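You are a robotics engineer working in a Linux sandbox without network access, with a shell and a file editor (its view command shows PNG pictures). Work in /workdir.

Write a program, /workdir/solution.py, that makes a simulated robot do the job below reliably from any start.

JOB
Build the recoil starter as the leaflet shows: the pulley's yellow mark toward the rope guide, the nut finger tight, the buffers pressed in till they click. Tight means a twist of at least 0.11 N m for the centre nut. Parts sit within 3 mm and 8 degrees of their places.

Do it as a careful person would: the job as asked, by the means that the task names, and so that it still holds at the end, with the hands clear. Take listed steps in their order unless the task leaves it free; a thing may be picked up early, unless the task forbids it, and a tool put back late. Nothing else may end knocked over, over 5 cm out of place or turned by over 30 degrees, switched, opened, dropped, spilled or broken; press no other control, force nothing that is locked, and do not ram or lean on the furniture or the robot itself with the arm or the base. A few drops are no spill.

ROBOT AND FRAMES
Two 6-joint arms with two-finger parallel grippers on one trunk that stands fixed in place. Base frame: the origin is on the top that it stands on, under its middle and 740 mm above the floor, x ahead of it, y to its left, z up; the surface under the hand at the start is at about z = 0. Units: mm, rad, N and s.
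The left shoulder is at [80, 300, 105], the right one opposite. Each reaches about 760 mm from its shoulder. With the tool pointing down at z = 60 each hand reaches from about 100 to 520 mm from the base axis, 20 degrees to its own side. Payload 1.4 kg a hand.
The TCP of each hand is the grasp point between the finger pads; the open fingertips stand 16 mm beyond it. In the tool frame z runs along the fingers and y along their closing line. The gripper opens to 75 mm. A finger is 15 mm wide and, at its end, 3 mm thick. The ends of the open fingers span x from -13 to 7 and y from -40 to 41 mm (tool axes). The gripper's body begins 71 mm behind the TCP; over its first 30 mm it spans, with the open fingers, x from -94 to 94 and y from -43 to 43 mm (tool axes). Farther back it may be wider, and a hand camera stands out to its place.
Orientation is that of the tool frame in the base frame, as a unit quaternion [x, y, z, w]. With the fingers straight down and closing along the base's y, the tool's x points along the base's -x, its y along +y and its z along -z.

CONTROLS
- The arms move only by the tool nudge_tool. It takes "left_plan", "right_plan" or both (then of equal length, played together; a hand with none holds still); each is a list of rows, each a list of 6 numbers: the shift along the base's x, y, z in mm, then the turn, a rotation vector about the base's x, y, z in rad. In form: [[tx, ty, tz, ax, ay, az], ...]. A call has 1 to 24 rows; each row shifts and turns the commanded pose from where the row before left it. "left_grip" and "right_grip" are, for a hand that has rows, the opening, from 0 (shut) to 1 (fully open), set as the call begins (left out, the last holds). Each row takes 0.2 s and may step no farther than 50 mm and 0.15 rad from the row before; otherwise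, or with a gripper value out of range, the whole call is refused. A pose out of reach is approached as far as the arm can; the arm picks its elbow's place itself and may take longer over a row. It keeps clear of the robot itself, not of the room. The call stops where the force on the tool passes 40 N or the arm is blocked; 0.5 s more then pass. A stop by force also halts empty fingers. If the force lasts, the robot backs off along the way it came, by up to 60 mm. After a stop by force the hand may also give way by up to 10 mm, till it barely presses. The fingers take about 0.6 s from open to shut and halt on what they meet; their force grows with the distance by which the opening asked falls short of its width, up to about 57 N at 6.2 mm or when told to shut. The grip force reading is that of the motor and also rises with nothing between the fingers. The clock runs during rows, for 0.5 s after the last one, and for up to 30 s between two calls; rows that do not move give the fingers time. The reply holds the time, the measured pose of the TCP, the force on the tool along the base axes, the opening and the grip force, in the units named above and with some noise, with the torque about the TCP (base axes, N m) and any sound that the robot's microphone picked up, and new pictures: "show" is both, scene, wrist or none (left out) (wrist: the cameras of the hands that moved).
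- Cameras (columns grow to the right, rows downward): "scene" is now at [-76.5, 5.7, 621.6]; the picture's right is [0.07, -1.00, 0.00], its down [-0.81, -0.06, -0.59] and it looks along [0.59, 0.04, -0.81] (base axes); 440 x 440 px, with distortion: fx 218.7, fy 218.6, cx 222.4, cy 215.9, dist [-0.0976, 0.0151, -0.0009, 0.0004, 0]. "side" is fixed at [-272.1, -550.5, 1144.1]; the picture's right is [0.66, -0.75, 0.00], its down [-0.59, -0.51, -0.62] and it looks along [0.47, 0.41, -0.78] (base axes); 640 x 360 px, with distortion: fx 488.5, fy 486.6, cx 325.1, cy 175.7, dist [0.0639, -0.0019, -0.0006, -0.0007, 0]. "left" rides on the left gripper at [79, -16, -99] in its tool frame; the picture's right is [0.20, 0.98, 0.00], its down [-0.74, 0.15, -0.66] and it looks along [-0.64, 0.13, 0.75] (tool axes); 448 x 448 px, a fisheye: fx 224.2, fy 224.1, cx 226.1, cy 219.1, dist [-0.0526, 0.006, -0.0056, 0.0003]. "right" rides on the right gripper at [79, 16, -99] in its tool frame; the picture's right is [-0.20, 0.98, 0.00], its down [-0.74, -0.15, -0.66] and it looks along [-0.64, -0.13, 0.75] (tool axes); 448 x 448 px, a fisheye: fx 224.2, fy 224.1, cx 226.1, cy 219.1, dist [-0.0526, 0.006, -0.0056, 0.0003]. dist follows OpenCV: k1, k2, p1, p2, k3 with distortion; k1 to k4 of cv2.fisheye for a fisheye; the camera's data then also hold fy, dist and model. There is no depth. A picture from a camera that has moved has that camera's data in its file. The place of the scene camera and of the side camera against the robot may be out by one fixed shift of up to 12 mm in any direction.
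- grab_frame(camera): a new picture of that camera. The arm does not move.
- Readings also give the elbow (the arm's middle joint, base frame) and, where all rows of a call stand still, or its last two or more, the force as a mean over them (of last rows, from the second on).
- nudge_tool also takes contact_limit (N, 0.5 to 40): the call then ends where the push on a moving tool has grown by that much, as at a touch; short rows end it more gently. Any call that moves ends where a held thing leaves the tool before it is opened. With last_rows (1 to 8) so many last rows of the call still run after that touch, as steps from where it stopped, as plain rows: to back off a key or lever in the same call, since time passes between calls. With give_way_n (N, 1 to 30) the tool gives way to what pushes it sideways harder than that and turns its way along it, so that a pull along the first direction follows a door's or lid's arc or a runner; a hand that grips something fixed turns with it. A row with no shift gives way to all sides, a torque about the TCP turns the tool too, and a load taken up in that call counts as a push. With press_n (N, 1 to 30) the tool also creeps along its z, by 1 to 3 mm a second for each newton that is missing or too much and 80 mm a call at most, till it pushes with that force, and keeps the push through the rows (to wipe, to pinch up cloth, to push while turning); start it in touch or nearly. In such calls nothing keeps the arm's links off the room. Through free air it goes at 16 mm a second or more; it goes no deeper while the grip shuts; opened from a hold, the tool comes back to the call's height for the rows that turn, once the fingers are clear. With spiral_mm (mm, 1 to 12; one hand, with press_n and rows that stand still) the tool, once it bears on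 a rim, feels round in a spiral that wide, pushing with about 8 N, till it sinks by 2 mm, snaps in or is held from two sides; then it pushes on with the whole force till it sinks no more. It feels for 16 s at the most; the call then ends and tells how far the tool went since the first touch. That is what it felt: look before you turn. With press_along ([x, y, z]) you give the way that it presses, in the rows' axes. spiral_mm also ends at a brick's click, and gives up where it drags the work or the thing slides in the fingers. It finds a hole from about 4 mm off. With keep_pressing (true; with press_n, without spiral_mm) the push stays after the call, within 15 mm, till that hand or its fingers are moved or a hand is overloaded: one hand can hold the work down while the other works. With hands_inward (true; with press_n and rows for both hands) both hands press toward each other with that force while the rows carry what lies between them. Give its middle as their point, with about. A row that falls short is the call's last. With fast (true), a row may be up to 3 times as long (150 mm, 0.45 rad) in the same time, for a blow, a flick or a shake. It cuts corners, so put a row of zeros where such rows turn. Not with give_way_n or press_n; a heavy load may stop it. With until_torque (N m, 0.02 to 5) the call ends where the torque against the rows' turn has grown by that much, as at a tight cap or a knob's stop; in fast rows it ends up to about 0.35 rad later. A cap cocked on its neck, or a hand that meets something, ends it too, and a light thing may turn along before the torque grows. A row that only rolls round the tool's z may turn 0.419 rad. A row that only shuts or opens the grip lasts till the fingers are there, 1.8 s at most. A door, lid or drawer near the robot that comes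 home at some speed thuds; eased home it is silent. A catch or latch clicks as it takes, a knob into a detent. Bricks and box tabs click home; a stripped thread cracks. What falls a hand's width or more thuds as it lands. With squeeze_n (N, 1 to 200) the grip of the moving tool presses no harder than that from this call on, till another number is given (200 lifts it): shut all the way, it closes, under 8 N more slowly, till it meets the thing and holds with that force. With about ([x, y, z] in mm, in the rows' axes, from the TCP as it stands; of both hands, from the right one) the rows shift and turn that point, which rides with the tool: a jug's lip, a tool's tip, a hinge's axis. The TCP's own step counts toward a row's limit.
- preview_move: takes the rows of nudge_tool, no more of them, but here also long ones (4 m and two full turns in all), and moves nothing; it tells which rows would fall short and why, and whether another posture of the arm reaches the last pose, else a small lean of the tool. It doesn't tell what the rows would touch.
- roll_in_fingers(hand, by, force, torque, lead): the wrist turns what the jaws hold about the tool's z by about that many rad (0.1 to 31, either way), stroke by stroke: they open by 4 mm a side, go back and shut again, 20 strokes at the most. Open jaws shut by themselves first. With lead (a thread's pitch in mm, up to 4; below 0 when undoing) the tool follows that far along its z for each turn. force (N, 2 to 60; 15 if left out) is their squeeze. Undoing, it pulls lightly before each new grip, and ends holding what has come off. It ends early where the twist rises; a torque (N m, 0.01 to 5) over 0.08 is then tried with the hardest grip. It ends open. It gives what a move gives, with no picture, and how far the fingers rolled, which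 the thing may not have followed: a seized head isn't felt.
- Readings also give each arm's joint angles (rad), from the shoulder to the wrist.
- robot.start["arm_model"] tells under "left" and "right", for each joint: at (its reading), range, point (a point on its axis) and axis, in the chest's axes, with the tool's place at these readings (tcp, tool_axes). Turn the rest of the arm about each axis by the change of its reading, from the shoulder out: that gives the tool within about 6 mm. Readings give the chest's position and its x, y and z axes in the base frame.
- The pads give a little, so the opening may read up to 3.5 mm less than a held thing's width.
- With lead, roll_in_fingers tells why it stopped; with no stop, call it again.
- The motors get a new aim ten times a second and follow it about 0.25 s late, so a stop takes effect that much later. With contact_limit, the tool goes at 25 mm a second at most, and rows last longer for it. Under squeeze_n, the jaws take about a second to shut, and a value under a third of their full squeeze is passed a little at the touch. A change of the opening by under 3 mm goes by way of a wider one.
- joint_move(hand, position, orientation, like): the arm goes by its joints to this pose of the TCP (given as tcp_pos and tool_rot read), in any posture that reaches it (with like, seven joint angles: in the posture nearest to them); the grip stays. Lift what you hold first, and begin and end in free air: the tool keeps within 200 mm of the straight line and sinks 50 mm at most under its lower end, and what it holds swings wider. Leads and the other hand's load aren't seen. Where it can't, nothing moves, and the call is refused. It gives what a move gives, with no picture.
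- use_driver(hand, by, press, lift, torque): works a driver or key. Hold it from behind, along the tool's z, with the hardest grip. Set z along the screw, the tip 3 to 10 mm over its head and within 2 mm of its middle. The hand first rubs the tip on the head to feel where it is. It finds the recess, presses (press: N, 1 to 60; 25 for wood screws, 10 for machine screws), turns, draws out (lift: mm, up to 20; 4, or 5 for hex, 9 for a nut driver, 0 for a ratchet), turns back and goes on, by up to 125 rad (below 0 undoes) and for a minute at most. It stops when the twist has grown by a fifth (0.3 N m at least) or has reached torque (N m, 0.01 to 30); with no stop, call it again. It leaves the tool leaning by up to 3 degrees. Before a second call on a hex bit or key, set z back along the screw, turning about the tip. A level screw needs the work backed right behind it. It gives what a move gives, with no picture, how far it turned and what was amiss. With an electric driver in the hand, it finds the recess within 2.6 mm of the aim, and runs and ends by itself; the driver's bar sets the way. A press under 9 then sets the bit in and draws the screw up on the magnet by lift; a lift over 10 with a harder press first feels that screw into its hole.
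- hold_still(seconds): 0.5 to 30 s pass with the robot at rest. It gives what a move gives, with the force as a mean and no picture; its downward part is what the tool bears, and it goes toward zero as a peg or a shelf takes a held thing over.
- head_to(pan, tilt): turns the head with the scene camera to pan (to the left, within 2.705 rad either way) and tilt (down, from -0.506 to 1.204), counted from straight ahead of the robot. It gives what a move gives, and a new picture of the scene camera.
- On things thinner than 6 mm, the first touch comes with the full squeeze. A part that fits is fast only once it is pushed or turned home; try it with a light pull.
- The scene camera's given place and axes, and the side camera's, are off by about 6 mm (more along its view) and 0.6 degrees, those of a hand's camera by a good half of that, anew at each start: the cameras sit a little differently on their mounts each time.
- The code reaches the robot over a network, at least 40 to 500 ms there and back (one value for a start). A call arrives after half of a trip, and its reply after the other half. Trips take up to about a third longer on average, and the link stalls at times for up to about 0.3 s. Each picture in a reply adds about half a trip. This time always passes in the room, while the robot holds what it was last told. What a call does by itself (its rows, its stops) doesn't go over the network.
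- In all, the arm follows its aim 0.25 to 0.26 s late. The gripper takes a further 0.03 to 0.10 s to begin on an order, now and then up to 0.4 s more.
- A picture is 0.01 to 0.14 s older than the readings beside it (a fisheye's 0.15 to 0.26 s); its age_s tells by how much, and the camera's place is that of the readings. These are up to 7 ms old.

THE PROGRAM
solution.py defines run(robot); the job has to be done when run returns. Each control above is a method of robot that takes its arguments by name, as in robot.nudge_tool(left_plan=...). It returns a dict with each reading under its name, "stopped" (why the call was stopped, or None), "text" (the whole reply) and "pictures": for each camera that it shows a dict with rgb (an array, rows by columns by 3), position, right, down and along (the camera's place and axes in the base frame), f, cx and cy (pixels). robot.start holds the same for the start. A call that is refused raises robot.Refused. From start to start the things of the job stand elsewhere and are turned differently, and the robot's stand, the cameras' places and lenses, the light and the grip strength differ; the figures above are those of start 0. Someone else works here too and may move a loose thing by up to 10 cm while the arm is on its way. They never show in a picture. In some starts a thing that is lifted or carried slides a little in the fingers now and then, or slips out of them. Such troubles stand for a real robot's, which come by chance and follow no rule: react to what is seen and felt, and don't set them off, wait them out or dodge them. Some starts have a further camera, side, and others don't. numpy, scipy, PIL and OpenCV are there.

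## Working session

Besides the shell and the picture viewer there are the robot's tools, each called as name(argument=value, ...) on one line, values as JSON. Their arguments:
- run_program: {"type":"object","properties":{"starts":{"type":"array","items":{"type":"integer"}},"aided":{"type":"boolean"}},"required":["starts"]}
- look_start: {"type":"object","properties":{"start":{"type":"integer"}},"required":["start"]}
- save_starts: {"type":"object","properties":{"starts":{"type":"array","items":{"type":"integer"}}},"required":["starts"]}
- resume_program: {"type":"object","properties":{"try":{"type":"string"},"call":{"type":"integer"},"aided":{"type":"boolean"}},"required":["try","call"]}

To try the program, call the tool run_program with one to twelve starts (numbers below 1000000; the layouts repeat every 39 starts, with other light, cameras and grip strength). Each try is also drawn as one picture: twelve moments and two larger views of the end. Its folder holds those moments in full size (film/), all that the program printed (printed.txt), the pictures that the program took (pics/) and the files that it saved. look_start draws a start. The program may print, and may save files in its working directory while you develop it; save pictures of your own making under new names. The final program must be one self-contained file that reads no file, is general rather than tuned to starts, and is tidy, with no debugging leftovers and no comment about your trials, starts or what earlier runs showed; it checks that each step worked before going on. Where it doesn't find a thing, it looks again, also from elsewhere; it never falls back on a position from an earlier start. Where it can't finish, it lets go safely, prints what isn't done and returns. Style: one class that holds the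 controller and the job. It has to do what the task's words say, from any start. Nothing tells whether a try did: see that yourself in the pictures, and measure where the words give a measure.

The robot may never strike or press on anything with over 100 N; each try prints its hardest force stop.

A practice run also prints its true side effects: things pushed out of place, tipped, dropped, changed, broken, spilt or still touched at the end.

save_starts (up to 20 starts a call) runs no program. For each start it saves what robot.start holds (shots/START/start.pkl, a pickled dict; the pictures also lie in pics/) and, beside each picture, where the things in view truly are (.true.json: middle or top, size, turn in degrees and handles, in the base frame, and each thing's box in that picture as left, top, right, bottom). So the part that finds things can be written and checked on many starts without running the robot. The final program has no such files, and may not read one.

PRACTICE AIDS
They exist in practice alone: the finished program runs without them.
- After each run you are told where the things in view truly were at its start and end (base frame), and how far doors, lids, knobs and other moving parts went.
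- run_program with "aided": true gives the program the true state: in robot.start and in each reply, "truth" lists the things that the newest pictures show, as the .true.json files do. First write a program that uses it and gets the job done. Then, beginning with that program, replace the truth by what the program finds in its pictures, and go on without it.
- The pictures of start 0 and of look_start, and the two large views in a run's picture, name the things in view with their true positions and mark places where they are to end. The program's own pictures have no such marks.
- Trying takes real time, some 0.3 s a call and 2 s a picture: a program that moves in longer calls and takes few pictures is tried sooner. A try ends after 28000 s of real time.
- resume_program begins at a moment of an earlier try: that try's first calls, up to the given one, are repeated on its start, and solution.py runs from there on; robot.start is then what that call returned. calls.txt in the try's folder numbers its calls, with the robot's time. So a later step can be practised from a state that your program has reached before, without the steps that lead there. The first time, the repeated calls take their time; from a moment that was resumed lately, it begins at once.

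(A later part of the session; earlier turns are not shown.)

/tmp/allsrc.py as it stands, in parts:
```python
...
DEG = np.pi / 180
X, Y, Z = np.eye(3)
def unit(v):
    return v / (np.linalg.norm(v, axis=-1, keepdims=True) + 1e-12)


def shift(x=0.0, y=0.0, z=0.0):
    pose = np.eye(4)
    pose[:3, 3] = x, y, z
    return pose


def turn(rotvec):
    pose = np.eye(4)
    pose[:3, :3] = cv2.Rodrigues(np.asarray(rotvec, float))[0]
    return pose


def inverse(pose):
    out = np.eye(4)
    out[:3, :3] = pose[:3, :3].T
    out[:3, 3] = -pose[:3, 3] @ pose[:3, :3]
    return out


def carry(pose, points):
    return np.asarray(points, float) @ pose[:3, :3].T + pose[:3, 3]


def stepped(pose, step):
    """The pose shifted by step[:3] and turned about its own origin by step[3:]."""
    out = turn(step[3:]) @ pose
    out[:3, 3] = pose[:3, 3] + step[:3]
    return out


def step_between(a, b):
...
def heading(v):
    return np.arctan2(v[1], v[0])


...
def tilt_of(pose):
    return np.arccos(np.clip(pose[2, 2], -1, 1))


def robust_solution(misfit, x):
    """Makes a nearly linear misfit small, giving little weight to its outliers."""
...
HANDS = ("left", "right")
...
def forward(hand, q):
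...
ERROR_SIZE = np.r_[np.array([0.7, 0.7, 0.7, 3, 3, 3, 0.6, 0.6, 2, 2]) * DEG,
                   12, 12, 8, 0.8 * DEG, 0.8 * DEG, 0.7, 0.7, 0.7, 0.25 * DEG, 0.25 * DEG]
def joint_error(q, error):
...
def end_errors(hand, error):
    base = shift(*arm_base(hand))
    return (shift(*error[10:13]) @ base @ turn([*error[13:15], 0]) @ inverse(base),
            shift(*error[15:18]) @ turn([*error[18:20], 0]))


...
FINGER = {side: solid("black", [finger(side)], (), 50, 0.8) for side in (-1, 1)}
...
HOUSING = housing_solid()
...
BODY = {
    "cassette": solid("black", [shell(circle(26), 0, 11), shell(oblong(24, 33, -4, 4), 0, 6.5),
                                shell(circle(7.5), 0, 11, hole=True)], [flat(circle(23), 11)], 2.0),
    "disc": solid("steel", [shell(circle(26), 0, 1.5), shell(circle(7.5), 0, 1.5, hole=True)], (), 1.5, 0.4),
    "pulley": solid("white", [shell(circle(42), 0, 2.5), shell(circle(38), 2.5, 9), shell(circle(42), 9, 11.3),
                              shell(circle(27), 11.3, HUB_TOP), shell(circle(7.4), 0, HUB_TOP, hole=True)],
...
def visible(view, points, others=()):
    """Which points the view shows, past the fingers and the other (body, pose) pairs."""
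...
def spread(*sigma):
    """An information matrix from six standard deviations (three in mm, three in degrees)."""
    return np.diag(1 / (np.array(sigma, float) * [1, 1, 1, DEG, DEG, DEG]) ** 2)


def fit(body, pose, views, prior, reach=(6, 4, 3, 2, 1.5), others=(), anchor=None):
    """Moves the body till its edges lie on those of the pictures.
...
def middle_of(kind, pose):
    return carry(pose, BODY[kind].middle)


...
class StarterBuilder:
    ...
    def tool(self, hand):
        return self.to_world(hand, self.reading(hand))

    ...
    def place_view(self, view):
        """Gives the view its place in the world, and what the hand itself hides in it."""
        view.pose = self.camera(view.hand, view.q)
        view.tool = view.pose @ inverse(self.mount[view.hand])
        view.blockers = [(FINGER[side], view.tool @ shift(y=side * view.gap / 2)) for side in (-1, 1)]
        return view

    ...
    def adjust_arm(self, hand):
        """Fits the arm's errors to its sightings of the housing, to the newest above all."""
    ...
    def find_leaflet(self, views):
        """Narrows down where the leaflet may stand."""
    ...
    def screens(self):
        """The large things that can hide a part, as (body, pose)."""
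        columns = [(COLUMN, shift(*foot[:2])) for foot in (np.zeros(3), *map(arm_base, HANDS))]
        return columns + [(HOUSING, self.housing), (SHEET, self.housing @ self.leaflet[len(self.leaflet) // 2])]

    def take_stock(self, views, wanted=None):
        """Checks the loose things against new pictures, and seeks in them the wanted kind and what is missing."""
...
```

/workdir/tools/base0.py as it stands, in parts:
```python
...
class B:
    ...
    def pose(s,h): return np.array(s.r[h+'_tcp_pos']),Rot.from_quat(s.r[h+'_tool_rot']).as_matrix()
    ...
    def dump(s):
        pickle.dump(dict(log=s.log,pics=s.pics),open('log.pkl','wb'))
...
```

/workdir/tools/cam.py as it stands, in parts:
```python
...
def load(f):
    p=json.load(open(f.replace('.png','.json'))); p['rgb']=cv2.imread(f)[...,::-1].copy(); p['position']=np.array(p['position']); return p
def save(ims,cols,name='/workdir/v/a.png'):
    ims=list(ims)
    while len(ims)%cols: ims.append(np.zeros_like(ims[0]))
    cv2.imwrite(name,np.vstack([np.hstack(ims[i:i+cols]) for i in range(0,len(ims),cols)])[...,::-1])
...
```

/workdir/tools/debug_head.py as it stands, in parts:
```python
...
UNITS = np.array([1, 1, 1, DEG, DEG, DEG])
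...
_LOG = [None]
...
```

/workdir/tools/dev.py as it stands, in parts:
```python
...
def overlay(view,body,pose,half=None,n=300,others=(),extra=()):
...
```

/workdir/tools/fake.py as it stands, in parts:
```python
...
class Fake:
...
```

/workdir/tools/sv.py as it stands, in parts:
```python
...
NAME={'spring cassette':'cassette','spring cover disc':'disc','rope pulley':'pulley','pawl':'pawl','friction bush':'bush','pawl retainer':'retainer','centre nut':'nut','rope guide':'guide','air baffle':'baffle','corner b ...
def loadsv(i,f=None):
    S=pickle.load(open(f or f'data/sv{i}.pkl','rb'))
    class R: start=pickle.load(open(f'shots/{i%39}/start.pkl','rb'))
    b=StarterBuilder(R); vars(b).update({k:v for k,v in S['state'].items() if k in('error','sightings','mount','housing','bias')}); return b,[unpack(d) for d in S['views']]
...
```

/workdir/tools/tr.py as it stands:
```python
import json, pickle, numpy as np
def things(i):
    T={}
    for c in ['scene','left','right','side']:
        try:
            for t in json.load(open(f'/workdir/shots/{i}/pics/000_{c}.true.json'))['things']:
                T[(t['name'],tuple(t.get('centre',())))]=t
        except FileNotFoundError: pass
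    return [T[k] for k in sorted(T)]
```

```bash
cd /workdir; grep -v 'cand\|  housing' runs/011_start0/log.txt | cut -c1-190
```

```text
[c23 p9 t48] mount left 0.76 [ 3.43 -3.06 -1.78 -0.01  0.02  0.05]
[c38 p16 t75] left [ 0.46 -0.24 -0.3  -1.25 -0.62 -0.66  0.34 -0.07  0.18 -0.01  0.12  0.15  0.07  1.06 -0.44 -1.21  0.2   0.03 -0.58 -0.81]
[c56 p24 t117] mount right 0.71 [-4.77 -3.95  7.77  0.15  0.03 -0.02]
[c73 p31 t158] right [-1.3  -0.28 -0.32 -0.49 -0.4   0.06  1.09  0.05  0.2   0.15  0.41 -0.14 -0.44 -0.41 -0.64 -0.83 -0.07 -0.02 -0.21 -1.4 ]
[c73 p31 t158] leaflet 0.73 [-1.86  5.51  0.39  1.12 -0.27 -0.28]
[c73 p31 t158] CK  cpu 36
[c80 p33 t208] located cassette 0.56 [192.92 127.29   4.12] tilt 0.66 [([176.0, 130.0, 6.0], -106.0, 0)]
[c80 p33 t208] plan cassette 3.70 [('left', 0, 56, array([ 1., -0., 94.]), 64), ('left', 1, 56, array([  0.,   0., 105.]), 64)]
[c83 p34 t224] hover 0.52 179 [ 0.35  0.56  0.07 -0.04  0.03 -0.35]
[c87 p34 t229] gripped 50.30 33.50 [ 0.11  0.02 -0.43 -0.02  0.01 -0.23]
[c90 p35 t234] in hand 0.37 166 [-0.32  0.42 -0.57  1.12 -1.82 -0.56] gap 50.30
[c95 p35 t241]    lower 59.51 [ 0.88 -0.12 60.45 -0.02 -0.02 -0.3 ] [1.6, -2.5, 0.6] None
[c96 p35 t242]    lower 50.45 [ 0.07  0.39 50.82  0.07  0.05 -0.3 ] [-0.4, -0.2, 0.0] None
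[c97 p35 t244]    lower 40.82 [-0.08 -0.11 42.18 -0.12 -0.08 -0.3 ] [0.1, 0.3, -0.6] None
[c98 p35 t245]    lower 32.18 [-0.49  0.5  33.98 -0.12 -0.08 -0.3 ] [0.5, -0.3, 0.1] None
[c99 p35 t247]    lower 23.98 [-0.41  0.29 26.03 -0.09  0.08 -0.3 ] [-0.6, -0.1, -0.4] None
[c100 p35 t248]    lower 16.03 [-0.25  0.37 18.66 -0.12 -0.08 -0.3 ] [1.1, -0.4, -0.4] None
[c101 p35 t249]    lower 8.66 [-0.17  0.77 11.26 -0.12 -0.08 -0.3 ] [-0.4, -0.5, -0.3] None
[c102 p35 t251]    lower 1.26 [-0.63  0.25  3.34 -0.12 -0.08 -0.46] [0.1, -0.5, -0.3] None
[c103 p35 t252]    lower -4.00 [-0.5   0.59  1.27 -0.21 -0.15 -0.46] [-0.3, 0.8, 2.9] None
[c103 p35 t252] insert cassette (0, 0, 0) 1.27
[c108 p36 t258] placed cassette 0.52 [ 0.48 -0.11 -1.41  0.11  0.02  0.08] [([340.0, 37.0, 28.0], -90.0, 0)]
[c108 p36 t258] CK  cpu 41
[c113 p38 t269] located disc 0.71 [310.62 199.6   18.63] tilt 0.61 [([292.0, 203.0, 19.0], -60.0, 0)]
[c113 p38 t269] plan disc 3.48 [('left', 0, 2, array([-0.,  1., 85.]), 64), ('left', 1, 2, array([   0.,    0., -103.]), 64)]
[c116 p39 t279] hover 0.64 140 [-0.31 -0.13  0.05 -0.04  0.06 -0.04]
```

```bash
cd /workdir; cat > lg <<'EOF'
#!/bin/bash
# ./lg RUN START [from-call]
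grep -v 'cand\|  housing' /workdir/runs/$(printf %03d $1)_start$2/log.txt | awk -v c=${3:-0} '{n=substr($1,3)+0; if (n>=c) print}' | sed 's/array//g; s/  */ /g; s/ p[0-9]* t[0-9]*\]/]/' | cut -c1-${W:-170}
EOF
chmod +x lg; ./lg 11 2 70; ./lg 11 1 70 | grep -v 'lower [1-6][0-9]'; ./lg 11 6 70 | grep -v 'lower [2-6][0-9]' | head -40
```

```text
[c74] right [-0.81 0.04 0.1 1.39 -0.22 0.49 0.82 0.07 0.2 0.12 0.34 -0.08 -0.6 -0.84 -0.7 -0.98 -0.33 0.18 0.77 -0.5 ]
[c74] leaflet 0.73 [-42.89 6.47 0.56 0.75 -0.29 1.61]
[c74] CK cpu 36
[c81] located cassette 0.63 [471.92 105.27 4.83] tilt 0.71 [([480.0, 109.0, 6.0], 142.0, 0)]
[c81] plan cassette 3.65 [('left', 0, 2, ([ -1., -0., 101.]), 64), ('left', 1, 2, ([ 0., 0., -100.]), 64)]
[c83] hover 0.58 179 [ 0.01 1.33 0.04 -0.22 -0.04 -0.44]
[c88] gripped 55.10 32.60 [-0.15 0.22 0.69 -0.22 -0.14 0.15]
[c71] left [ 0.32 -0.13 -1.25 0.41 -0.51 -0.36 -1.43 0.71 -0.55 0.59 0.88 -0.67 -0.93 0.47 -0.77 -2.23 0.57 0.21 -1.14 0.24]
[c71] leaflet 0.71 [-7.26 5.2 0.51 0.32 0.4 2.15]
[c71] CK cpu 33
[c75] located cassette 0.61 [415.9 60.39 3.54] tilt 0.81 [([407.0, 71.0, 6.0], 119.0, 0)]
[c75] plan cassette 4.10 [('right', 0, 31, ([ 3., -11., 106.]), 64), ('right', 1, 31, ([ -6., 11., -62.]), 64)]
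[c80] hover 0.47 187 [-2.01 3.89 -0.12 -0.04 0.02 0.3 ]
[c86] gripped 50.20 32.70 [-0.5 -0.42 -1.22 0.19 -0.24 -0.06]
[c91] in hand 0.42 169 [ 0.16 -0.2 0.2 -0.16 -0.82 -0.2 ] gap 50.20
[c101] lower 9.93 [ 0.82 0.1 11.02 -0.03 0.06 -0.06] [0.1, 0.4, 0.6] None
[c102] lower 1.02 [ 0.97 -0.03 2.95 0.08 -0.24 -0.1 ] [-0.2, -0.6, -1.1] None
[c103] lower -4.00 [ 1.67 0.06 1.55 0.07 -0.24 -0.1 ] [0.0, -0.9, 3.4] None
[c103] insert cassette (0, 0, 0) 1.55
[c109] lower -4.00 [ 0.85 0.2 1.62 0.14 -0.39 0.08] [1.2, 0.7, 2.7] None
[c109] insert cassette (0, 0, 2.5) 1.62
[c113] lower -4.00 [ 0.58 0.03 1.69 0.38 -0.38 -0.38] [0.8, 0.9, 2.9] None
[c113] insert cassette (0, 0, -2.5) 1.69
[c118] lower -4.00 [ 0.72 0.42 1.46 0.19 -0.26 -0.02] [1.3, 0.7, 3.6] None
[c118] insert cassette (0, 0, 5) 1.46
[c123] placed cassette 0.42 [-0.16 0.53 0.46 -0.33 -0.23 4.79] [([340.0, -163.0, 29.0], -87.0, 4)]
[c123] CK cpu 42
[c139] located disc 0.66 [239.15 26.98 17.02] tilt 0.82 [([230.0, 34.0, 19.0], -83.0, 0)]
[c139] plan disc 3.38 [('right', 0, 2, ([ -0., -1., -90.]), 64), ('right', 1, 2, ([ 0., -0., -92.]), 64)]
[c144] hover 0.65 140 [-0.59 0.45 -0.03 0.08 0.12 -0.1 ]
[c71] left [ 0.52 -0.37 0.44 -0.79 0.55 -1.38 0.68 0.3 0.21 0.15 -0.79 -0.64 0.23 0.22 -0.22 -0.63 0.27 0.19 -0.02 0.73]
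[c71] leaflet 0.78 [-14.83 5.9 0.22 1.17 0.23 1.67]
[c71] CK cpu 38
[c75] located cassette 0.60 [398.02 279.33 5.83] tilt 1.19 [([397.0, 282.0, 6.0], 149.0, 0)]
[c75] plan cassette 6.99 [('left', 0, 80, ([-1., -1., 29.]), 64), ('left', 25, 80, ([ 0., 0., -86.]), 64), ('right', 25, 26, ([ 0., -0., -72.]), 64), ('right', 1, 26, ([ 
[c77] hover 0.57 178 [-0.61 1. 0.24 -0.03 -0.05 0.01]
[c83] gripped 50.90 32.00 [-0.41 -0.1 -0.59 0. -0.14 0.12]
[c89] lower -1.50 [ 1.45 -2.23 1.15 -0.36 -0.19 0.02] [-0.7, 0.4, -0.7] None
[c97] located cassette 0.59 [220.87 78.06 4.81] tilt 1.03 [([221.0, 80.0, 6.0], -30.0, 0)]
[c97] plan cassette 3.55 [('right', 0, 26, ([ 0., -1., -71.]), 64), ('right', 1, 26, ([ 0., -0., -101.]), 64)]
[c101] hover 0.59 180 [ 0.33 -0.18 -0.37 0.05 0.07 0.3 ]
[c107] gripped 50.10 31.10 [ 0.77 0.75 -0.49 -0.23 -0.05 -0.01]
[c110] in hand 0.42 159 [-0.72 -0.2 0.01 -0.7 -0.16 -0.31] gap 50.10
[c115] insert cassette (0, 0, 0) 62.72
[c122] insert cassette (0, 0, 2.5) 51.06
[c131] lower 19.23 [-0.04 0.08 20.44 0.13 -0.34 0.07] [-0.2, -0.5, -0.6] None
[c132] lower 10.44 [-0.05 0. 11.72 0.19 -0.24 0.07] [0.1, -0.5, -0.8] None
[c133] lower 1.72 [-0.03 0.32 2.94 -0.06 -0.21 0.07] [0.2, -0.5, 1.0] None
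[c134] lower -4.00 [-0.44 0.32 1.52 0.1 -0.18 0.07] [0.1, 0.3, 2.3] None
[c134] insert cassette (0, 0, -2.5) 1.52
[c138] lower -4.00 [-0.12 -0.17 1.28 -0.26 0.17 0.02] [0.6, -0.9, 3.4] None
[c138] insert cassette (0, 0, 5) 1.28
[c143] placed cassette 0.43 [ 0.19 0.29 1.67 -0.81 -0.69 5.51] [([291.0, -114.0, 29.0], -85.0, 4)]
[c143] CK cpu 45
[c146] located disc 0.70 [111.57 11.94 17.77] tilt 0.52 [([112.0, 13.0, 19.0], -110.0, 0)]
[c146] plan disc 3.45 [('right', 0, 2, ([ -0., -0., -17.]), 64), ('right', 1, 2, ([ 0., -0., -91.]), 64)]
[c148] hover 0.70 140 [-0.41 -0.46 0.21 0.01 -0.01 0.26]
[c154] gripped 50.10 32.10 [ 0.78 0.23 -0.05 -0.31 -0.17 -0.03]
[c158] in hand 0.67 123 [ 0.1 -0.19 -0.58 -0.58 -0.79 -0. ] gap 50.10
[c163] insert disc (0, 0, 0) 51.60
[c171] lower 18.79 [ 0.07 1. 21.09 0.38 -0.68 -0.1 ] [1.7, 1.2, -0.5] None
[c172] lower 11.09 [ 0.09 0.73 13.69 0.28 -0.62 -0.15] [-0.3, -1.0, 0.4] None
[c173] lower 3.69 [ 0.1 0.86 6.18 0.28 -0.62 -0.15] [0.4, -0.9, 0.0] None
[c174] lower -3.82 [ 0.69 0.47 5.18 0.28 -0.62 -0.15] [0.6, -1.4, 5.1] None
[c174] insert disc (np.float64(1.5), np.float64(0.0), 0) 5.18
[c180] lower -3.03 [-0.51 0.78 4.87 0.1 0. -0.13] [0.5, 0.2, 5.0] None
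[c180] insert disc (np.float64(0.7500000000000002), np.float64(1.299038105676658), 0) 4.87
[c186] lower -2.92 [-0.96 0.09 4.78 0.05 -0.1 0.12] [0.0, -0.8, 4.9] None
[c186] insert disc (np.float64(-0.7499999999999997), np.float64(1.299038105676658), 0) 4.78
[c192] lower -2.80 [-0.31 -0.5 4.77 -0.04 0.21 0.29] [0.1, -1.1, 5.8] None
```

```bash
cd /workdir; ls runs/011_start1/pics | head -12; ls runs/011_start1/pics | tail -3; cat > tools/rv.py <<'EOF'
from dev import *
from PIL import Image
def rdir(run,start): return '/workdir/runs/%03d_start%d'%(run,start)
def views(run,start):
    d=rdir(run,start); out=[]; f=open(d+'/views.pkl','rb')
    files=[p for p in sorted(glob.glob(d+'/pics/*.png')) if ('_left' in p or '_right' in p) and not os.path.basename(p).startswith('000')]
    while True:
        try: v=SimpleNamespace(**pickle.load(f))
        except EOFError: return out
        v.rgb=cv2.imdecode(v.png,1) if v.png is not None else np.array(Image.open(files[v.n]).convert('RGB')); del v.png
        v.blockers=[(FINGER[s],v.tool@shift(y=s*v.gap/2)) for s in(-1,1)]; out.append(v)
def state(run,start,call=None):
    fs=sorted(glob.glob(rdir(run,start)+'/ck_*'),key=lambda p:int(p.split('ck_')[1].split('_')[0]))
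    if call is not None: fs=[p for p in fs if int(p.split('ck_')[1].split('_')[0])<=call] or fs[:1]
    from fake import Fake
    b=StarterBuilder(Fake(start%39)); vars(b).update(pickle.load(open(fs[-1],'rb'))['state']); return b
EOF
grep -n "def save" -A8 tools/cam.py; grep '  housing' runs/011_start1/log.txt | cut -c1-120 | head -40
```

```text
000_left.json
000_left.png
000_right.json
000_right.png
000_scene.json
000_scene.png
000_side.json
000_side.png
008_right.json
008_right.png
011_right.json
011_right.png
168_left.png
174_right.json
174_right.png
21:def save(ims,cols,name='/workdir/v/a.png'):
22-    ims=list(ims)
23-    while len(ims)%cols: ims.append(np.zeros_like(ims[0]))
24-    cv2.imwrite(name,np.vstack([np.hstack(ims[i:i+cols]) for i in range(0,len(ims),cols)])[...,::-1])
25-def crop(p,X,half,n=200,up=(0,0,1)):
26-    X=np.array(X,float); d=X-p['position']; d/=np.linalg.norm(d)
27-    u=np.cross(d,up); 
28-    if np.linalg.norm(u)<0.15: u=np.array(p['right'])-d*(d@p['right'])
29-    u/=np.linalg.norm(u); v=np.cross(d,u); s=2*half/n
[c6 p1 t14]   housing right 0.49 404 [ 0.    0.   -2.41  1.89  2.33  0.04]
[c8 p2 t16]   housing right 0.47 425 [-0.12  0.25 -0.66  0.08 -0.15  0.04]
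[c10 p3 t19]   housing right 0.40 413 [ 1.86  1.27  1.33 -0.51 -0.15 -0.18]
[c13 p4 t30]   housing right 0.51 408 [ 0.17 -1.34 -0.13  0.13 -0.08 -0.24]
[c15 p5 t34]   housing right 0.37 451 [-0.17  1.06 -1.86  0.51  1.08  0.38]
[c17 p6 t37]   housing right 0.49 407 [ 0.16 -2.01 -0.88  0.15 -0.42 -0.17]
[c19 p7 t41]   housing right 0.47 442 [ 1.2  -0.56  0.83  0.19 -0.5   0.03]
[c21 p8 t45]   housing right 0.42 369 [ 0.1  -1.18 -0.29 -0.61  0.76  0.1 ]
[c23 p9 t49]   housing right 0.49 406 [-0.84 -1.59 -0.71  0.03 -0.17 -0.26]
[c25 p10 t54]   housing right 0.44 272 [ 0.17  1.75 -0.76  0.08  0.41  0.33]
[c27 p11 t58]   housing right 0.41 362 [-0.9  -1.18 -1.27 -0.07  0.06 -0.08]
[c29 p12 t61]   housing right 0.36 289 [ 0.29 -0.56 -1.05 -0.13  0.02 -0.3 ]
[c36 p15 t73]   housing right 0.39 290 [-0.07  0.1  -0.53  0.03 -0.06  0.17]
[c38 p16 t75]   housing right 0.33 85 [-0.12  0.07  0.32 -0.03 -0.28 -0.2 ]
[c43 p17 t92]   housing left 0.44 501 [-6.59 16.55 -1.62 -0.01  0.35  1.81]
[c45 p18 t95]   housing left 0.56 354 [-0.11 -8.91  1.98  0.36 -0.77  0.13]
[c47 p19 t101]   housing left 0.50 371 [-0.35  2.42 -0.67  0.61  0.63 -0.68]
[c49 p20 t105]   housing left 0.45 453 [  0.81  -0.72   0.49  -0.11  -0.4  -89.58]
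[c51 p21 t108]   housing left 0.47 416 [ 6.47  2.52  2.72  1.14  0.33 -0.04]
[c53 p22 t112]   housing left 0.47 498 [-1.07 -0.16  0.54  0.18  0.06  0.33]
[c55 p23 t115]   housing left 0.51 393 [-1.7  -1.08  0.01  0.34  0.26 -0.11]
[c57 p24 t119]   housing left 0.43 450 [-1.   -0.2  -1.31  0.15  0.11 -0.25]
[c61 p26 t127]   housing left 0.36 243 [ 0.85 -3.1   0.31  0.44  0.14  0.25]
[c63 p27 t131]   housing left 0.19 404 [-2.42  4.33 -6.05 -0.28 -1.04 -0.37]
[c67 p29 t137]   housing left 0.12 281 [-0.09  3.27 -1.37 -0.37 -0.27  0.28]
[c69 p30 t140]   housing left 0.00 0 [0. 0. 0. 0. 0. 0.]
[c71 p31 t142]   housing left 0.00 0 [0. 0. 0. 0. 0. 0.]
[c73 p32 t171]   housing left 0.51 5 [-0.77 -1.43  0.97  0.14 -0.11 -0.06]
[c75 p33 t175]   housing left 0.47 63 [ 1.3  -0.36 -0.05 -0.04 -0.01 -0.24]
[c80 p34 t202]   housing right 0.48 132 [-0.37 -0.27  1.31 -0.21 -0.09  0.31]
[c91 p35 t224]   housing right 0.54 261 [-1.26 -0.15 -0.07  0.01  0.15 -0.12]
[c123 p36 t263]   housing right 0.52 321 [-0.58  1.11  0.14  0.02  0.    0.11]
[c126 p37 t272]   housing left 0.00 0 [0. 0. 0. 0. 0. 0.]
[c129 p38 t280]   housing left 0.00 0 [0. 0. 0. 0. 0. 0.]
[c131 p39 t285]   housing left 0.46 47 [-0.24  2.3  -4.19 -0.49 -0.24 -0.07]
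[c133 p40 t289]   housing left 0.39 385 [ 0.01 -1.46 -6.41  0.56  0.74  0.38]
[c135 p41 t293]   housing left 0.00 0 [0. 0. 0. 0. 0. 0.]
[c137 p42 t298]   housing left 0.44 387 [ 0.66 -2.37 -2.17  0.33  0.39 -0.02]
[c139 p43 t302]   housing left 0.33 237 [ 0.14  1.   -0.71  0.07 -0.41  1.04]
[c144 p44 t321]   housing right 0.38 37 [ 0.33  0.23 -0.03 -0.02  0.06 -0.01]
```

```bash
cd /workdir; for i in 0 1 2 6; do cp runs/011_start$i/survey.pkl data/sv$i.pkl; done; cat > /tmp/t.py <<'EOF'
from rv import *
V=[v for v in views(11,1) if v.hand=='left']; ims=[]
for v in V:
    f=fit(HOUSING,v.housing,[v],spread(5,5,5,1,1,1),(10,8,6,4,3,2,1.5))
    if f.count<30: continue
    tool=v.housing@inverse(f.pose)@v.tool
    print(v.call,'%.2f'%f.score,f.count,'q',v.q,'hous',step_between(v.housing,f.pose)/UNITS,'sd',np.sqrt(np.diag(np.linalg.inv(f.information)))[[2,3,5]]/UNITS[[2,3,5]])
    if v.call in (63,67,133,137): ims.append(lab(overlay(v,HOUSING,v.housing,n=400),str(v.call)))
save(ims,4)
EOF
./py /tmp/t.py
```

```text
43 0.21 503 q [1.02 0.7  0.69 1.42 1.57 0.  ] hous [-5.43  4.25 -3.19  0.86 -0.33  2.  ] sd [0.51 0.38 0.17]
45 0.30 325 q [0.94 0.77 0.68 1.43 1.57 1.42] hous [-0.16 -1.09  2.15  0.18 -0.74  0.12] sd [0.46 0.48 0.2 ]
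47 0.50 370 q [ 1.09  0.78  0.68  1.45  1.58 -1.55] hous [-0.3   2.4  -0.65  0.57  0.56 -0.66] sd [0.27 0.22 0.1 ]
49 0.43 498 q [1.02 0.35 1.51 0.69 1.57 0.02] hous [ 0.76 -0.63  0.53 -0.28 -0.13  0.4 ] sd [0.19 0.13 0.08]
51 0.47 416 q [ 1.26  0.87  0.6   1.43  1.96 -0.31] hous [ 6.53  2.44  2.68  1.03  0.28 -0.05] sd [0.24 0.19 0.1 ]
53 0.47 497 q [0.79 0.86 0.62 1.44 1.19 0.37] hous [-1.07 -0.16  0.54  0.18  0.06  0.33] sd [0.22 0.17 0.08]
55 0.51 393 q [0.96 0.77 0.78 1.45 1.59 1.79] hous [-1.7  -1.09  0.    0.32  0.25 -0.1 ] sd [0.2  0.32 0.08]
57 0.43 450 q [1.02 0.76 0.75 1.45 1.58 0.03] hous [-1.01 -0.19 -1.31  0.15  0.1  -0.24] sd [0.31 0.18 0.09]
61 0.36 244 q [ 0.47  0.46  1.1   1.45  1.59 -1.91] hous [-0.   -4.76 -0.98  0.43  0.21  0.3 ] sd [1.19 0.47 0.34]
63 0.32 397 q [ 1.26 -0.27  1.84  1.41  1.58  0.03] hous [  1.05   5.74 -12.86   1.78   0.31   0.23] sd [1.31 0.36 0.3 ]
65 0.29 478 q [ 1.27 -0.64  2.04  1.45  1.58  0.04] hous [  1.54   5.9  -16.88   1.49   0.77   0.51] sd [1.21 0.33 0.33]
67 0.36 308 q [ 1.03 -0.64  2.09  1.45  1.6   1.95] hous [  1.27   4.43 -18.42   0.83   1.37   0.27] sd [1.87 0.65 0.31]
75 0.47 63 q [ 0.65  0.55  1.35  1.15  1.58 -0.89] hous [ 1.12 -1.59 -0.61 -0.11  0.03 -0.31] sd [5.65 3.55 2.63]
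131 0.48 48 q [ 0.42 -0.11  1.84  1.32  1.58 -1.71] hous [-0.23  2.27 -5.07 -0.28 -0.01  0.15] sd [8.22 2.14 3.79]
133 0.40 385 q [ 0.29  0.08  1.65  1.32  1.58 -0.01] hous [ 0.58 -4.07 -7.97  0.41  0.85  0.42] sd [0.64 0.28 0.24]
137 0.44 387 q [0.91 0.18 1.86 1.01 1.58 0.93] hous [ 1.03 -2.79 -2.44  0.25  0.32 -0.04] sd [0.36 0.19 0.13]
139 0.35 235 q [ 1.11  0.19  1.84  1.02  1.58 -0.88] hous [ 0.72  0.9  -1.31  0.42 -0.79  1.52] sd [0.84 0.33 0.26]
```

View /workdir/v/a.png

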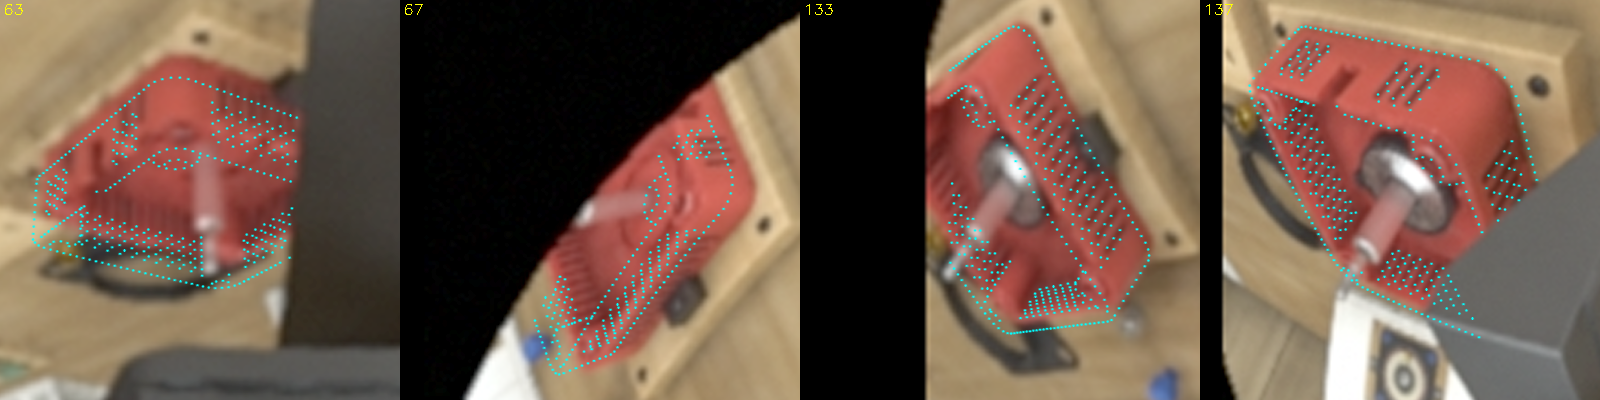

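```bash
cd /workdir; cat > tools/pool1.py <<'EOF'
from sv import *
import dev; dev._LOG[0]=open('/dev/null','w')
out=[]
for i in [0,1,2,6,12,21,26,27,31]:
    b,V=loadsv(i); b.calibrated=True; T=things(i)
    for h in HANDS:
        W=[v for v in V if v.hand==h]
        for it in range(3):
            S=[]
            for v in W:
                b.place_view(v)
                f=max((fit(HOUSING,b.housing,[v],spread(6,6,6,1,1,1),r) for r in ((14,11,9,7,5,4,3,2,1.5,1.5),(4,3,2,1.5))),key=lambda f:f.score)
                if f.score>0.28 and f.count>80: S.append((v.q,inverse(v.pose)@f.pose,np.linalg.inv(f.information+spread(50,50,50,20,20,20))))
            b.sightings[h]=S+S[:1]; b.adjust_arm(h)
        b.sightings[h]=S
    for v in V: b.place_view(v)
    b.find_leaflet(V); b.take_stock(V)
    for h in HANDS:
        L=[]
        for v in (v for v in V if v.hand==h):
            for k,t in enumerate(b.things):
                if t.pose is None or t.kind in('pawl','shim board','parts board'): continue
                c=[x for x in T if NAME.get(x['name'])==t.kind and x['tilt']==0 and np.linalg.norm(x['centre']-middle_of(t.kind,t.pose))<45]
                if not c or np.linalg.norm(v.pose[:3,3]-t.pose[:3,3])>420 or tilt_of(t.pose)>0.2: continue
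                f=fit(BODY[t.kind],t.pose,[v],spread(3,3,3,.3,.3,1),(5,4,3,2,1.5),b.screens())
                if f.score>0.5 and visible(v,carry(t.pose,BODY[t.kind].corners),b.screens()).all():
                    L.append((k,t.kind,v.q,carry(inverse(v.pose),middle_of(t.kind,f.pose)),middle_of(t.kind,t.pose),c[0]))
        out.append(dict(i=i,h=h,err=b.error[h],mount=b.mount[h],housing=b.housing,S=b.sightings[h],L=L)); print(i,h,len(b.sightings[h]),len(L),flush=True)
pickle.dump(out,open('data/pool.pkl','wb'))
EOF
time ./py tools/pool1.py | tr '\n' ';'
```

```text
0 left 14 30;0 right 12 31;1 left 12 22;1 right 14 28;2 left 14 36;2 right 13 39;6 left 14 30;6 right 14 30;12 left 14 41;12 right 11 34;21 left 14 30;21 right 12 25;26 left 12 16;26 right 14 26;27 left 13 33;27 right 11 26;31 left 15 25;31 right 11 20;
real	3m29.570s
user	3m29.038s
sys	0m0.376s
```

```bash
cd /workdir; cat > tools/pool2.py <<'EOF'
from dev import *
from scipy.optimize import minimize
from scipy.linalg import block_diag
D=pickle.load(open('data/pool.pkl','rb'))
N=['o%d'%k for k in range(6)]+['sag%d'%k for k in (1,2,3,4)]+['bx','by','bz','btx','bty','tx','ty','tz','ttx','tty']+['sc%d'%k for k in range(6)]+['bl%d'%k for k in (1,3,4,5)]+['sag5','ttz','foc']+['sq%d'%k for k in range(6)]
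SZ=np.r_[ERROR_SIZE,[0.5*DEG]*6,[0.3*DEG]*4,1*DEG,0.3*DEG,0.003,[0.3*DEG]*6]; Q0=np.array([0.6,0.3,1.3,1.2,1.57,0])
def torque(h,q):
    T=forward(h,q); com=lambda q:carry(forward(h,q),[-25,0,-120])[2]
    return np.array([(com(q+1e-4*d)-com(q))/1e-4 for d in np.eye(6)])
def cam_(d,q,x,tq):
    e=joint_error(q,x)+x[20:26]*(q-Q0)+x[33:39]*(q-Q0)**2
    e[[1,3,4,5]]+=x[26:30]*np.tanh(tq[[1,3,4,5]]/[20,6,4,2]); e[5]+=x[30]*tq[5]/19
    base,tool=end_errors(d['h'],x); return base@forward(d['h'],q+e)@tool@turn(x[31]*Z)@d['mount']
P=[]
for d in D:
    A=np.float32([l[4][:2] for l in d['L']]);B=np.float32([l[5]['centre'][:2] for l in d['L']]); M=cv2.estimateAffinePartial2D(A,B)[0]
    H0=shift(*(M@np.r_[d['housing'][:2,3],1]))@turn((heading(d['housing'][:,0])+heading(M[:,0]))*Z)
    tqS=[torque(d['h'],s[0]) for s in d['S']]; tqL=[torque(d['h'],l[2]) for l in d['L']]
    def res(s):
        x=s[:-3]*SZ; H=stepped(H0,np.r_[s[-3:-1]*20,0,0,0,s[-1]*.1]); r=[]
        for (q,seen,_),tq in zip(d['S'],tqS):
            seen=seen.copy(); seen[2,3]*=1+x[32]; r.append(step_between(cam_(d,q,x,tq)@seen,H))
        for (k,kind,q,p,_,t),tq in zip(d['L'],tqL):
            c=carry(inverse(cam_(d,q,x,tq)),np.r_[t['centre'][:2],BODY[kind].middle[2]+t['foot_top_z'][0]]); c[2]/=1+x[32]; u=unit(p); e1=unit(np.cross(u,[0,1,0.])); r.append(np.array([c@e1,c@np.cross(u,e1)]))
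        return np.concatenate(r)
    def cov(p): return block_diag(*[p[0]**2*s[2]+np.diag(np.r_[[p[1]]*3,[p[2]*DEG]*3]**2) for s in d['S']],*[np.eye(2)*(0.3**2+(p[3]*np.linalg.norm(l[3])/300)**2) for l in d['L']])
    W=np.linalg.cholesky(np.linalg.inv(cov([2,.6,.14,.5]))).T
    s=np.zeros(len(SZ)+3)
    for _ in range(2): s=robust_solution(lambda s:np.r_[s,W@res(s)],s)
    r=res(s); J=np.array([(res(s+1e-4*e)-r)/1e-4 for e in np.eye(len(s))]).T; ok=abs(W@r)<4
    Cs=[(cov(e)-cov(0*e))[ok][:,ok] for e in np.eye(4)]; P.append(((r-J@s)[ok],J[ok],Cs,cov(np.zeros(4))[ok][:,ok]))
    print(d['i'],d['h'],(~ok).sum(),'%.2f'%np.sqrt(np.mean((W@r)[ok]**2)),end='; ',flush=True)
pickle.dump((P,N,SZ),open('data/pool2.pkl','wb'))
EOF
cat > tools/pool3.py <<'EOF'
from dev import *
from scipy.optimize import minimize
P,N,SZ=pickle.load(open('data/pool2.pkl','rb')); n=len(SZ)
def f(t,show=False):
    v=np.exp(2*t); L=0; g=np.zeros(len(t)); X=[]
    for r,J,Cs,C0 in P:
        w=np.r_[v[:n],1,1,1]; C=C0+sum(a*c for a,c in zip(v[n:],Cs))+(J*w)@J.T; Ci=np.linalg.inv(C); a=Ci@r
        L+=0.5*r@a+0.5*np.linalg.slogdet(C)[1]; G=Ci-np.outer(a,a); g[:n]+=v[:n]*((G@J)*J).sum(0)[:n]; g[n:]+=v[n:]*[(G*c).sum() for c in Cs]; X.append((-w*(J.T@a))[:n])
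    return np.array(X) if show else (L,g)
o=minimize(f,np.r_[np.zeros(n),np.log([2,.6,.14,.5])],jac=True,method='L-BFGS-B',bounds=[(-4,3)]*(n+4)); U=np.where(SZ<0.2,DEG,1); U[32]=0.01; X=f(o.x,True)*SZ/U
for k in range(n): print('%s %.2f(%.2f)'%(N[k],np.exp(o.x[k])*SZ[k]/U[k],X[:,k].mean()),end=' | ')
print(np.exp(o.x[n:]),o.fun)
print(X[:,[0,1,2,3,4,5,6,7,8,9,26,27,28,29]].round(1))
EOF
time ./py tools/pool2.py; ./py tools/pool3.py
```

```text
0 left 0 0.58; 0 right 0 0.75; 1 left 0 0.77; 1 right 0 0.69; 2 left 0 0.67; 2 right 1 0.97; 6 left 0 0.62; 6 right 0 0.74; 12 left 0 0.54; 12 right 0 0.83; 21 left 0 0.66; 21 right 0 0.53; 26 left 0 0.50; 26 right 5 0.54; 27 left 0 0.58; 27 right 0 0.72; 31 left 0 0.75; 31 right 0 0.67; o0 0.33(0.02) | o1 0.15(0.02) | o2 0.33(-0.02) | o3 2.27(-0.52) | o4 1.24(0.21) | o5 2.02(-0.22) | sag1 0.58(0.54) | sag2 0.01(0.00) | sag3 0.38(0.31) | sag4 0.18(0.11) | bx 9.81(-3.08) | by 2.27(-0.70) | bz 2.76(-1.63) | btx 0.35(0.09) | bty 0.60(-0.52) | tx 0.85(-0.76) | ty 0.26(0.04) | tz 0.01(0.00) | ttx 0.20(0.05) | tty 0.23(-0.11) | sc0 0.07(-0.00) | sc1 0.01(0.00) | sc2 0.18(0.14) | sc3 0.12(-0.01) | sc4 0.01(-0.00) | sc5 0.02(0.00) | bl1 0.19(-0.03) | bl3 0.05(-0.01) | bl4 0.06(-0.04) | bl5 0.11(-0.09) | sag5 0.02(-0.00) | ttz 0.04(-0.00) | foc 0.01(-0.00) | sq0 0.14(-0.03) | sq1 0.18(-0.10) | sq2 0.01(0.00) | sq3 0.01(0.00) | sq4 0.03(-0.00) | sq5 0.02(-0.00) | [0.84 0.48 0.12 0.51] -2413.6027266543606
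[[-0.4 -0.1 -0.3 -3.6 -1.8 -1.9  0.3 -0.   0.4 -0.1  0.1 -0.  -0.  -0.1]
 [-0.2 -0.  -0.3 -1.6 -1.2  0.1  0.8  0.   0.3  0.1  0.   0.  -0.  -0.1]
 [-0.5 -0.1  0.2 -0.9 -1.5 -1.4  0.5  0.   0.3  0.3  0.1 -0.  -0.  -0.2]
 [ 0.6  0.   0.3 -1.2  1.9 -0.7  0.4  0.   0.4  0.2 -0.1 -0.1 -0.  -0.1]
 [-0.4  0.1 -0.3  2.4 -1.1 -0.9  0.4 -0.   0.5  0.1 -0.2 -0.   0.  -0.1]
 [-0.1  0.1 -0.2  4.6 -0.6  1.4  0.8  0.   0.3  0.1 -0.1 -0.  -0.  -0.2]
 [ 0.3 -0.   0.  -2.3  1.7 -4.   0.5  0.   0.3  0.1  0.   0.1 -0.  -0.1]
 [ 0.5 -0.1 -0.1  0.8  1.6  2.9  0.4 -0.   0.4  0.   0.2 -0.1 -0.1 -0.2]
 [ 0.1  0.1 -0.  -1.4  0.8  0.3  0.5  0.   0.3  0.2 -0.1 -0.  -0.  -0.1]
 [-0.3  0.   0.2  0.9 -1.7 -2.   0.5 -0.   0.4  0.2 -0.1 -0.   0.  -0.1]
 [ 0.4  0.1  0.2 -0.3  1.4 -0.4  0.7  0.   0.3  0.1 -0.2  0.  -0.  -0.1]
 [ 0.2  0.1  0.2 -2.2  1.2  0.6  0.4  0.   0.2  0.1 -0.2 -0.  -0.1  0. ]
 [ 0.2  0.1 -0.1 -0.5  0.9  2.5  0.7  0.   0.4  0.1 -0.1 -0.  -0.  -0. ]
 [ 0.4 -0.1 -0.2 -3.   1.4 -1.9  0.3  0.   0.2  0.2  0.1  0.  -0.  -0.1]
 [ 0.1  0.1 -0.4 -2.9  0.8  0.2  0.4  0.   0.2  0.1 -0.1 -0.  -0.  -0.1]
 [-0.1 -0.   0.   3.  -0.3  1.1  0.7 -0.   0.1  0.   0.  -0.  -0.1 -0. ]
 [-0.1 -0.   0.5  1.3  0.3 -3.2  0.5  0.   0.2  0.   0.  -0.  -0.1 -0.1]
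 [-0.2  0.  -0.2 -2.5  0.1  3.6  0.7 -0.   0.4  0.  -0.1  0.  -0.  -0.1]]
real	0m19.956s
user	0m19.862s
sys	0m0.068s
```

```bash
cd /workdir; cat > tools/pool3.py <<'EOF'
from dev import *
from scipy.optimize import minimize
P,N,SZ=pickle.load(open('data/pool2.pkl','rb')); n=len(SZ)
def go(use):
    m=np.zeros(n); m[use]=1
    def f(t,show=False):
        mu=t[n+4:]*m; v=np.exp(2*t[:n+4]); L=0.5*mu@mu; g=np.zeros(len(t)); g[n+4:]=mu; X=[]
        for r,J,Cs,C0 in P:
            r=r+J[:,:n]@mu; w=np.r_[v[:n]*m,1,1,1]; C=C0+sum(a*c for a,c in zip(v[n:],Cs))+(J*w)@J.T; Ci=np.linalg.inv(C); a=Ci@r
            L+=0.5*r@a+0.5*np.linalg.slogdet(C)[1]; G=Ci-np.outer(a,a); g[:n]+=m*v[:n]*((G@J)*J).sum(0)[:n]; g[n:n+4]+=v[n:]*[(G*c).sum() for c in Cs]; g[n+4:]+=m*(J.T@a)[:n]; X.append(mu+(-w*(J.T@a))[:n])
        return np.array(X) if show else (L,g)
    o=minimize(f,np.r_[np.zeros(n),np.log([2,.6,.14,.5]),np.zeros(n)],jac=True,method='L-BFGS-B',bounds=[(-4,3)]*(2*n+4)); U=np.where(SZ<0.2,DEG,1); U[32]=0.01; X=f(o.x,True)*SZ/U
    for k in use: print('%s %.2f±%.2f'%(N[k],o.x[n+4+k]*SZ[k]/U[k],np.exp(o.x[k])*SZ[k]/U[k]),end=' | ')
    print(np.exp(o.x[n:n+4]),o.fun); return X
X=go(list(range(n))); print(X[:,10:15].T.round(1)); go(list(range(20)))
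EOF
./py tools/pool3.py; ./py -c "
import pickle
for i in (0,1,2,6,12): 
    s=pickle.load(open(f'shots/{i}/start.pkl','rb')); print(s['chest position'], s['arm_model']['left']['joints'][0] if 'joints' in s['arm_model']['left'] else list(s['arm_model']['left'].items())[0])
"
```

```text
o0 0.03±0.33 | o1 0.13±0.12 | o2 0.40±0.39 | o3 -0.93±2.16 | o4 0.21±1.22 | o5 -0.20±1.89 | sag1 0.45±0.08 | sag2 -0.15±0.01 | sag3 0.92±0.04 | sag4 0.81±0.04 | bx -3.02±9.23 | by -0.78±2.13 | bz 1.16±2.17 | btx 0.10±0.24 | bty -0.65±0.28 | tx -1.03±0.26 | ty 0.25±0.04 | tz 1.77±0.02 | ttx 0.06±0.19 | tty -0.11±0.19 | sc0 0.02±0.04 | sc1 0.12±0.01 | sc2 0.12±0.03 | sc3 0.19±0.03 | sc4 0.30±0.01 | sc5 0.06±0.03 | bl1 -0.02±0.19 | bl3 0.01±0.05 | bl4 -0.01±0.03 | bl5 -0.24±0.03 | sag5 0.23±0.02 | ttz 0.21±0.33 | foc -0.10±0.01 | sq0 -0.07±0.13 | sq1 -0.36±0.03 | sq2 0.19±0.01 | sq3 -0.21±0.01 | sq4 -0.05±0.03 | sq5 -0.01±0.03 | [0.83 0.48 0.11 0.51] -2587.2362645600224
[[-17.3  -7.4  -4.9  -3.7   8.1  16.3 -10.1   3.6  -5.7   3.4  -2.  -10.3  -2.  -14.8 -13.5   9.7   7.1 -12.8]
 [  2.1  -1.4  -0.9   2.8  -0.8  -1.3  -5.    0.4  -1.6  -1.1  -2.7   2.3  -1.7   2.4  -2.9  -0.7  -3.8  -0.1]
 [  1.2   0.1   4.1   2.5  -1.2  -3.6   4.4   0.9   3.2   1.8   2.    2.5   1.4   1.1   0.2  -2.5   1.5   1.6]
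 [  0.5  -0.2   0.3   0.1   0.1  -0.4  -0.    0.1   0.2  -0.1   0.1  -0.2   0.1   0.    0.4   0.    0.4   0.1]
 [ -0.6  -0.7  -0.6  -0.6  -0.7  -0.8  -0.3  -0.   -0.5  -0.7  -1.1  -0.9  -0.9  -0.2  -0.8  -0.6  -0.9  -0.7]]
o0 0.02±0.34 | o1 0.21±0.20 | o2 0.21±0.36 | o3 -0.75±2.17 | o4 0.22±1.22 | o5 -0.21±2.01 | sag1 0.47±0.08 | sag2 0.14±0.02 | sag3 0.73±0.08 | sag4 0.50±0.04 | bx -3.26±9.24 | by -0.82±2.08 | bz 0.08±1.94 | btx 0.09±0.21 | bty -0.68±0.27 | tx -0.99±0.22 | ty 0.07±0.23 | tz 1.35±0.31 | ttx 0.05±0.19 | tty -0.11±0.20 | [0.92 0.52 0.13 0.56] -2439.233358982984
[0.0, 0.0, 105.0] ('at', [0.00593, 0.45012, 0.0, 1.29172, 1.41284, 1.56748, 0.00611])
[0.1, -0.1, 105.1] ('at', [0.00628, 0.44907, 0.0, 1.32331, 1.39487, 1.56643, 0.00698])
[-0.1, 0.2, 105.1] ('at', [0.00663, 0.44698, 0.0, 1.34163, 1.37218, 1.56835, 0.00593])
[-0.3, -0.0, 105.0] ('at', [0.00611, 0.44995, 0.0, 1.32156, 1.39923, 1.57132, 0.00803])
[0.1, -0.1, 105.0] ('at', [0.00646, 0.4482, 0.0, 1.32505, 1.39452, 1.5687, 0.00593])
```

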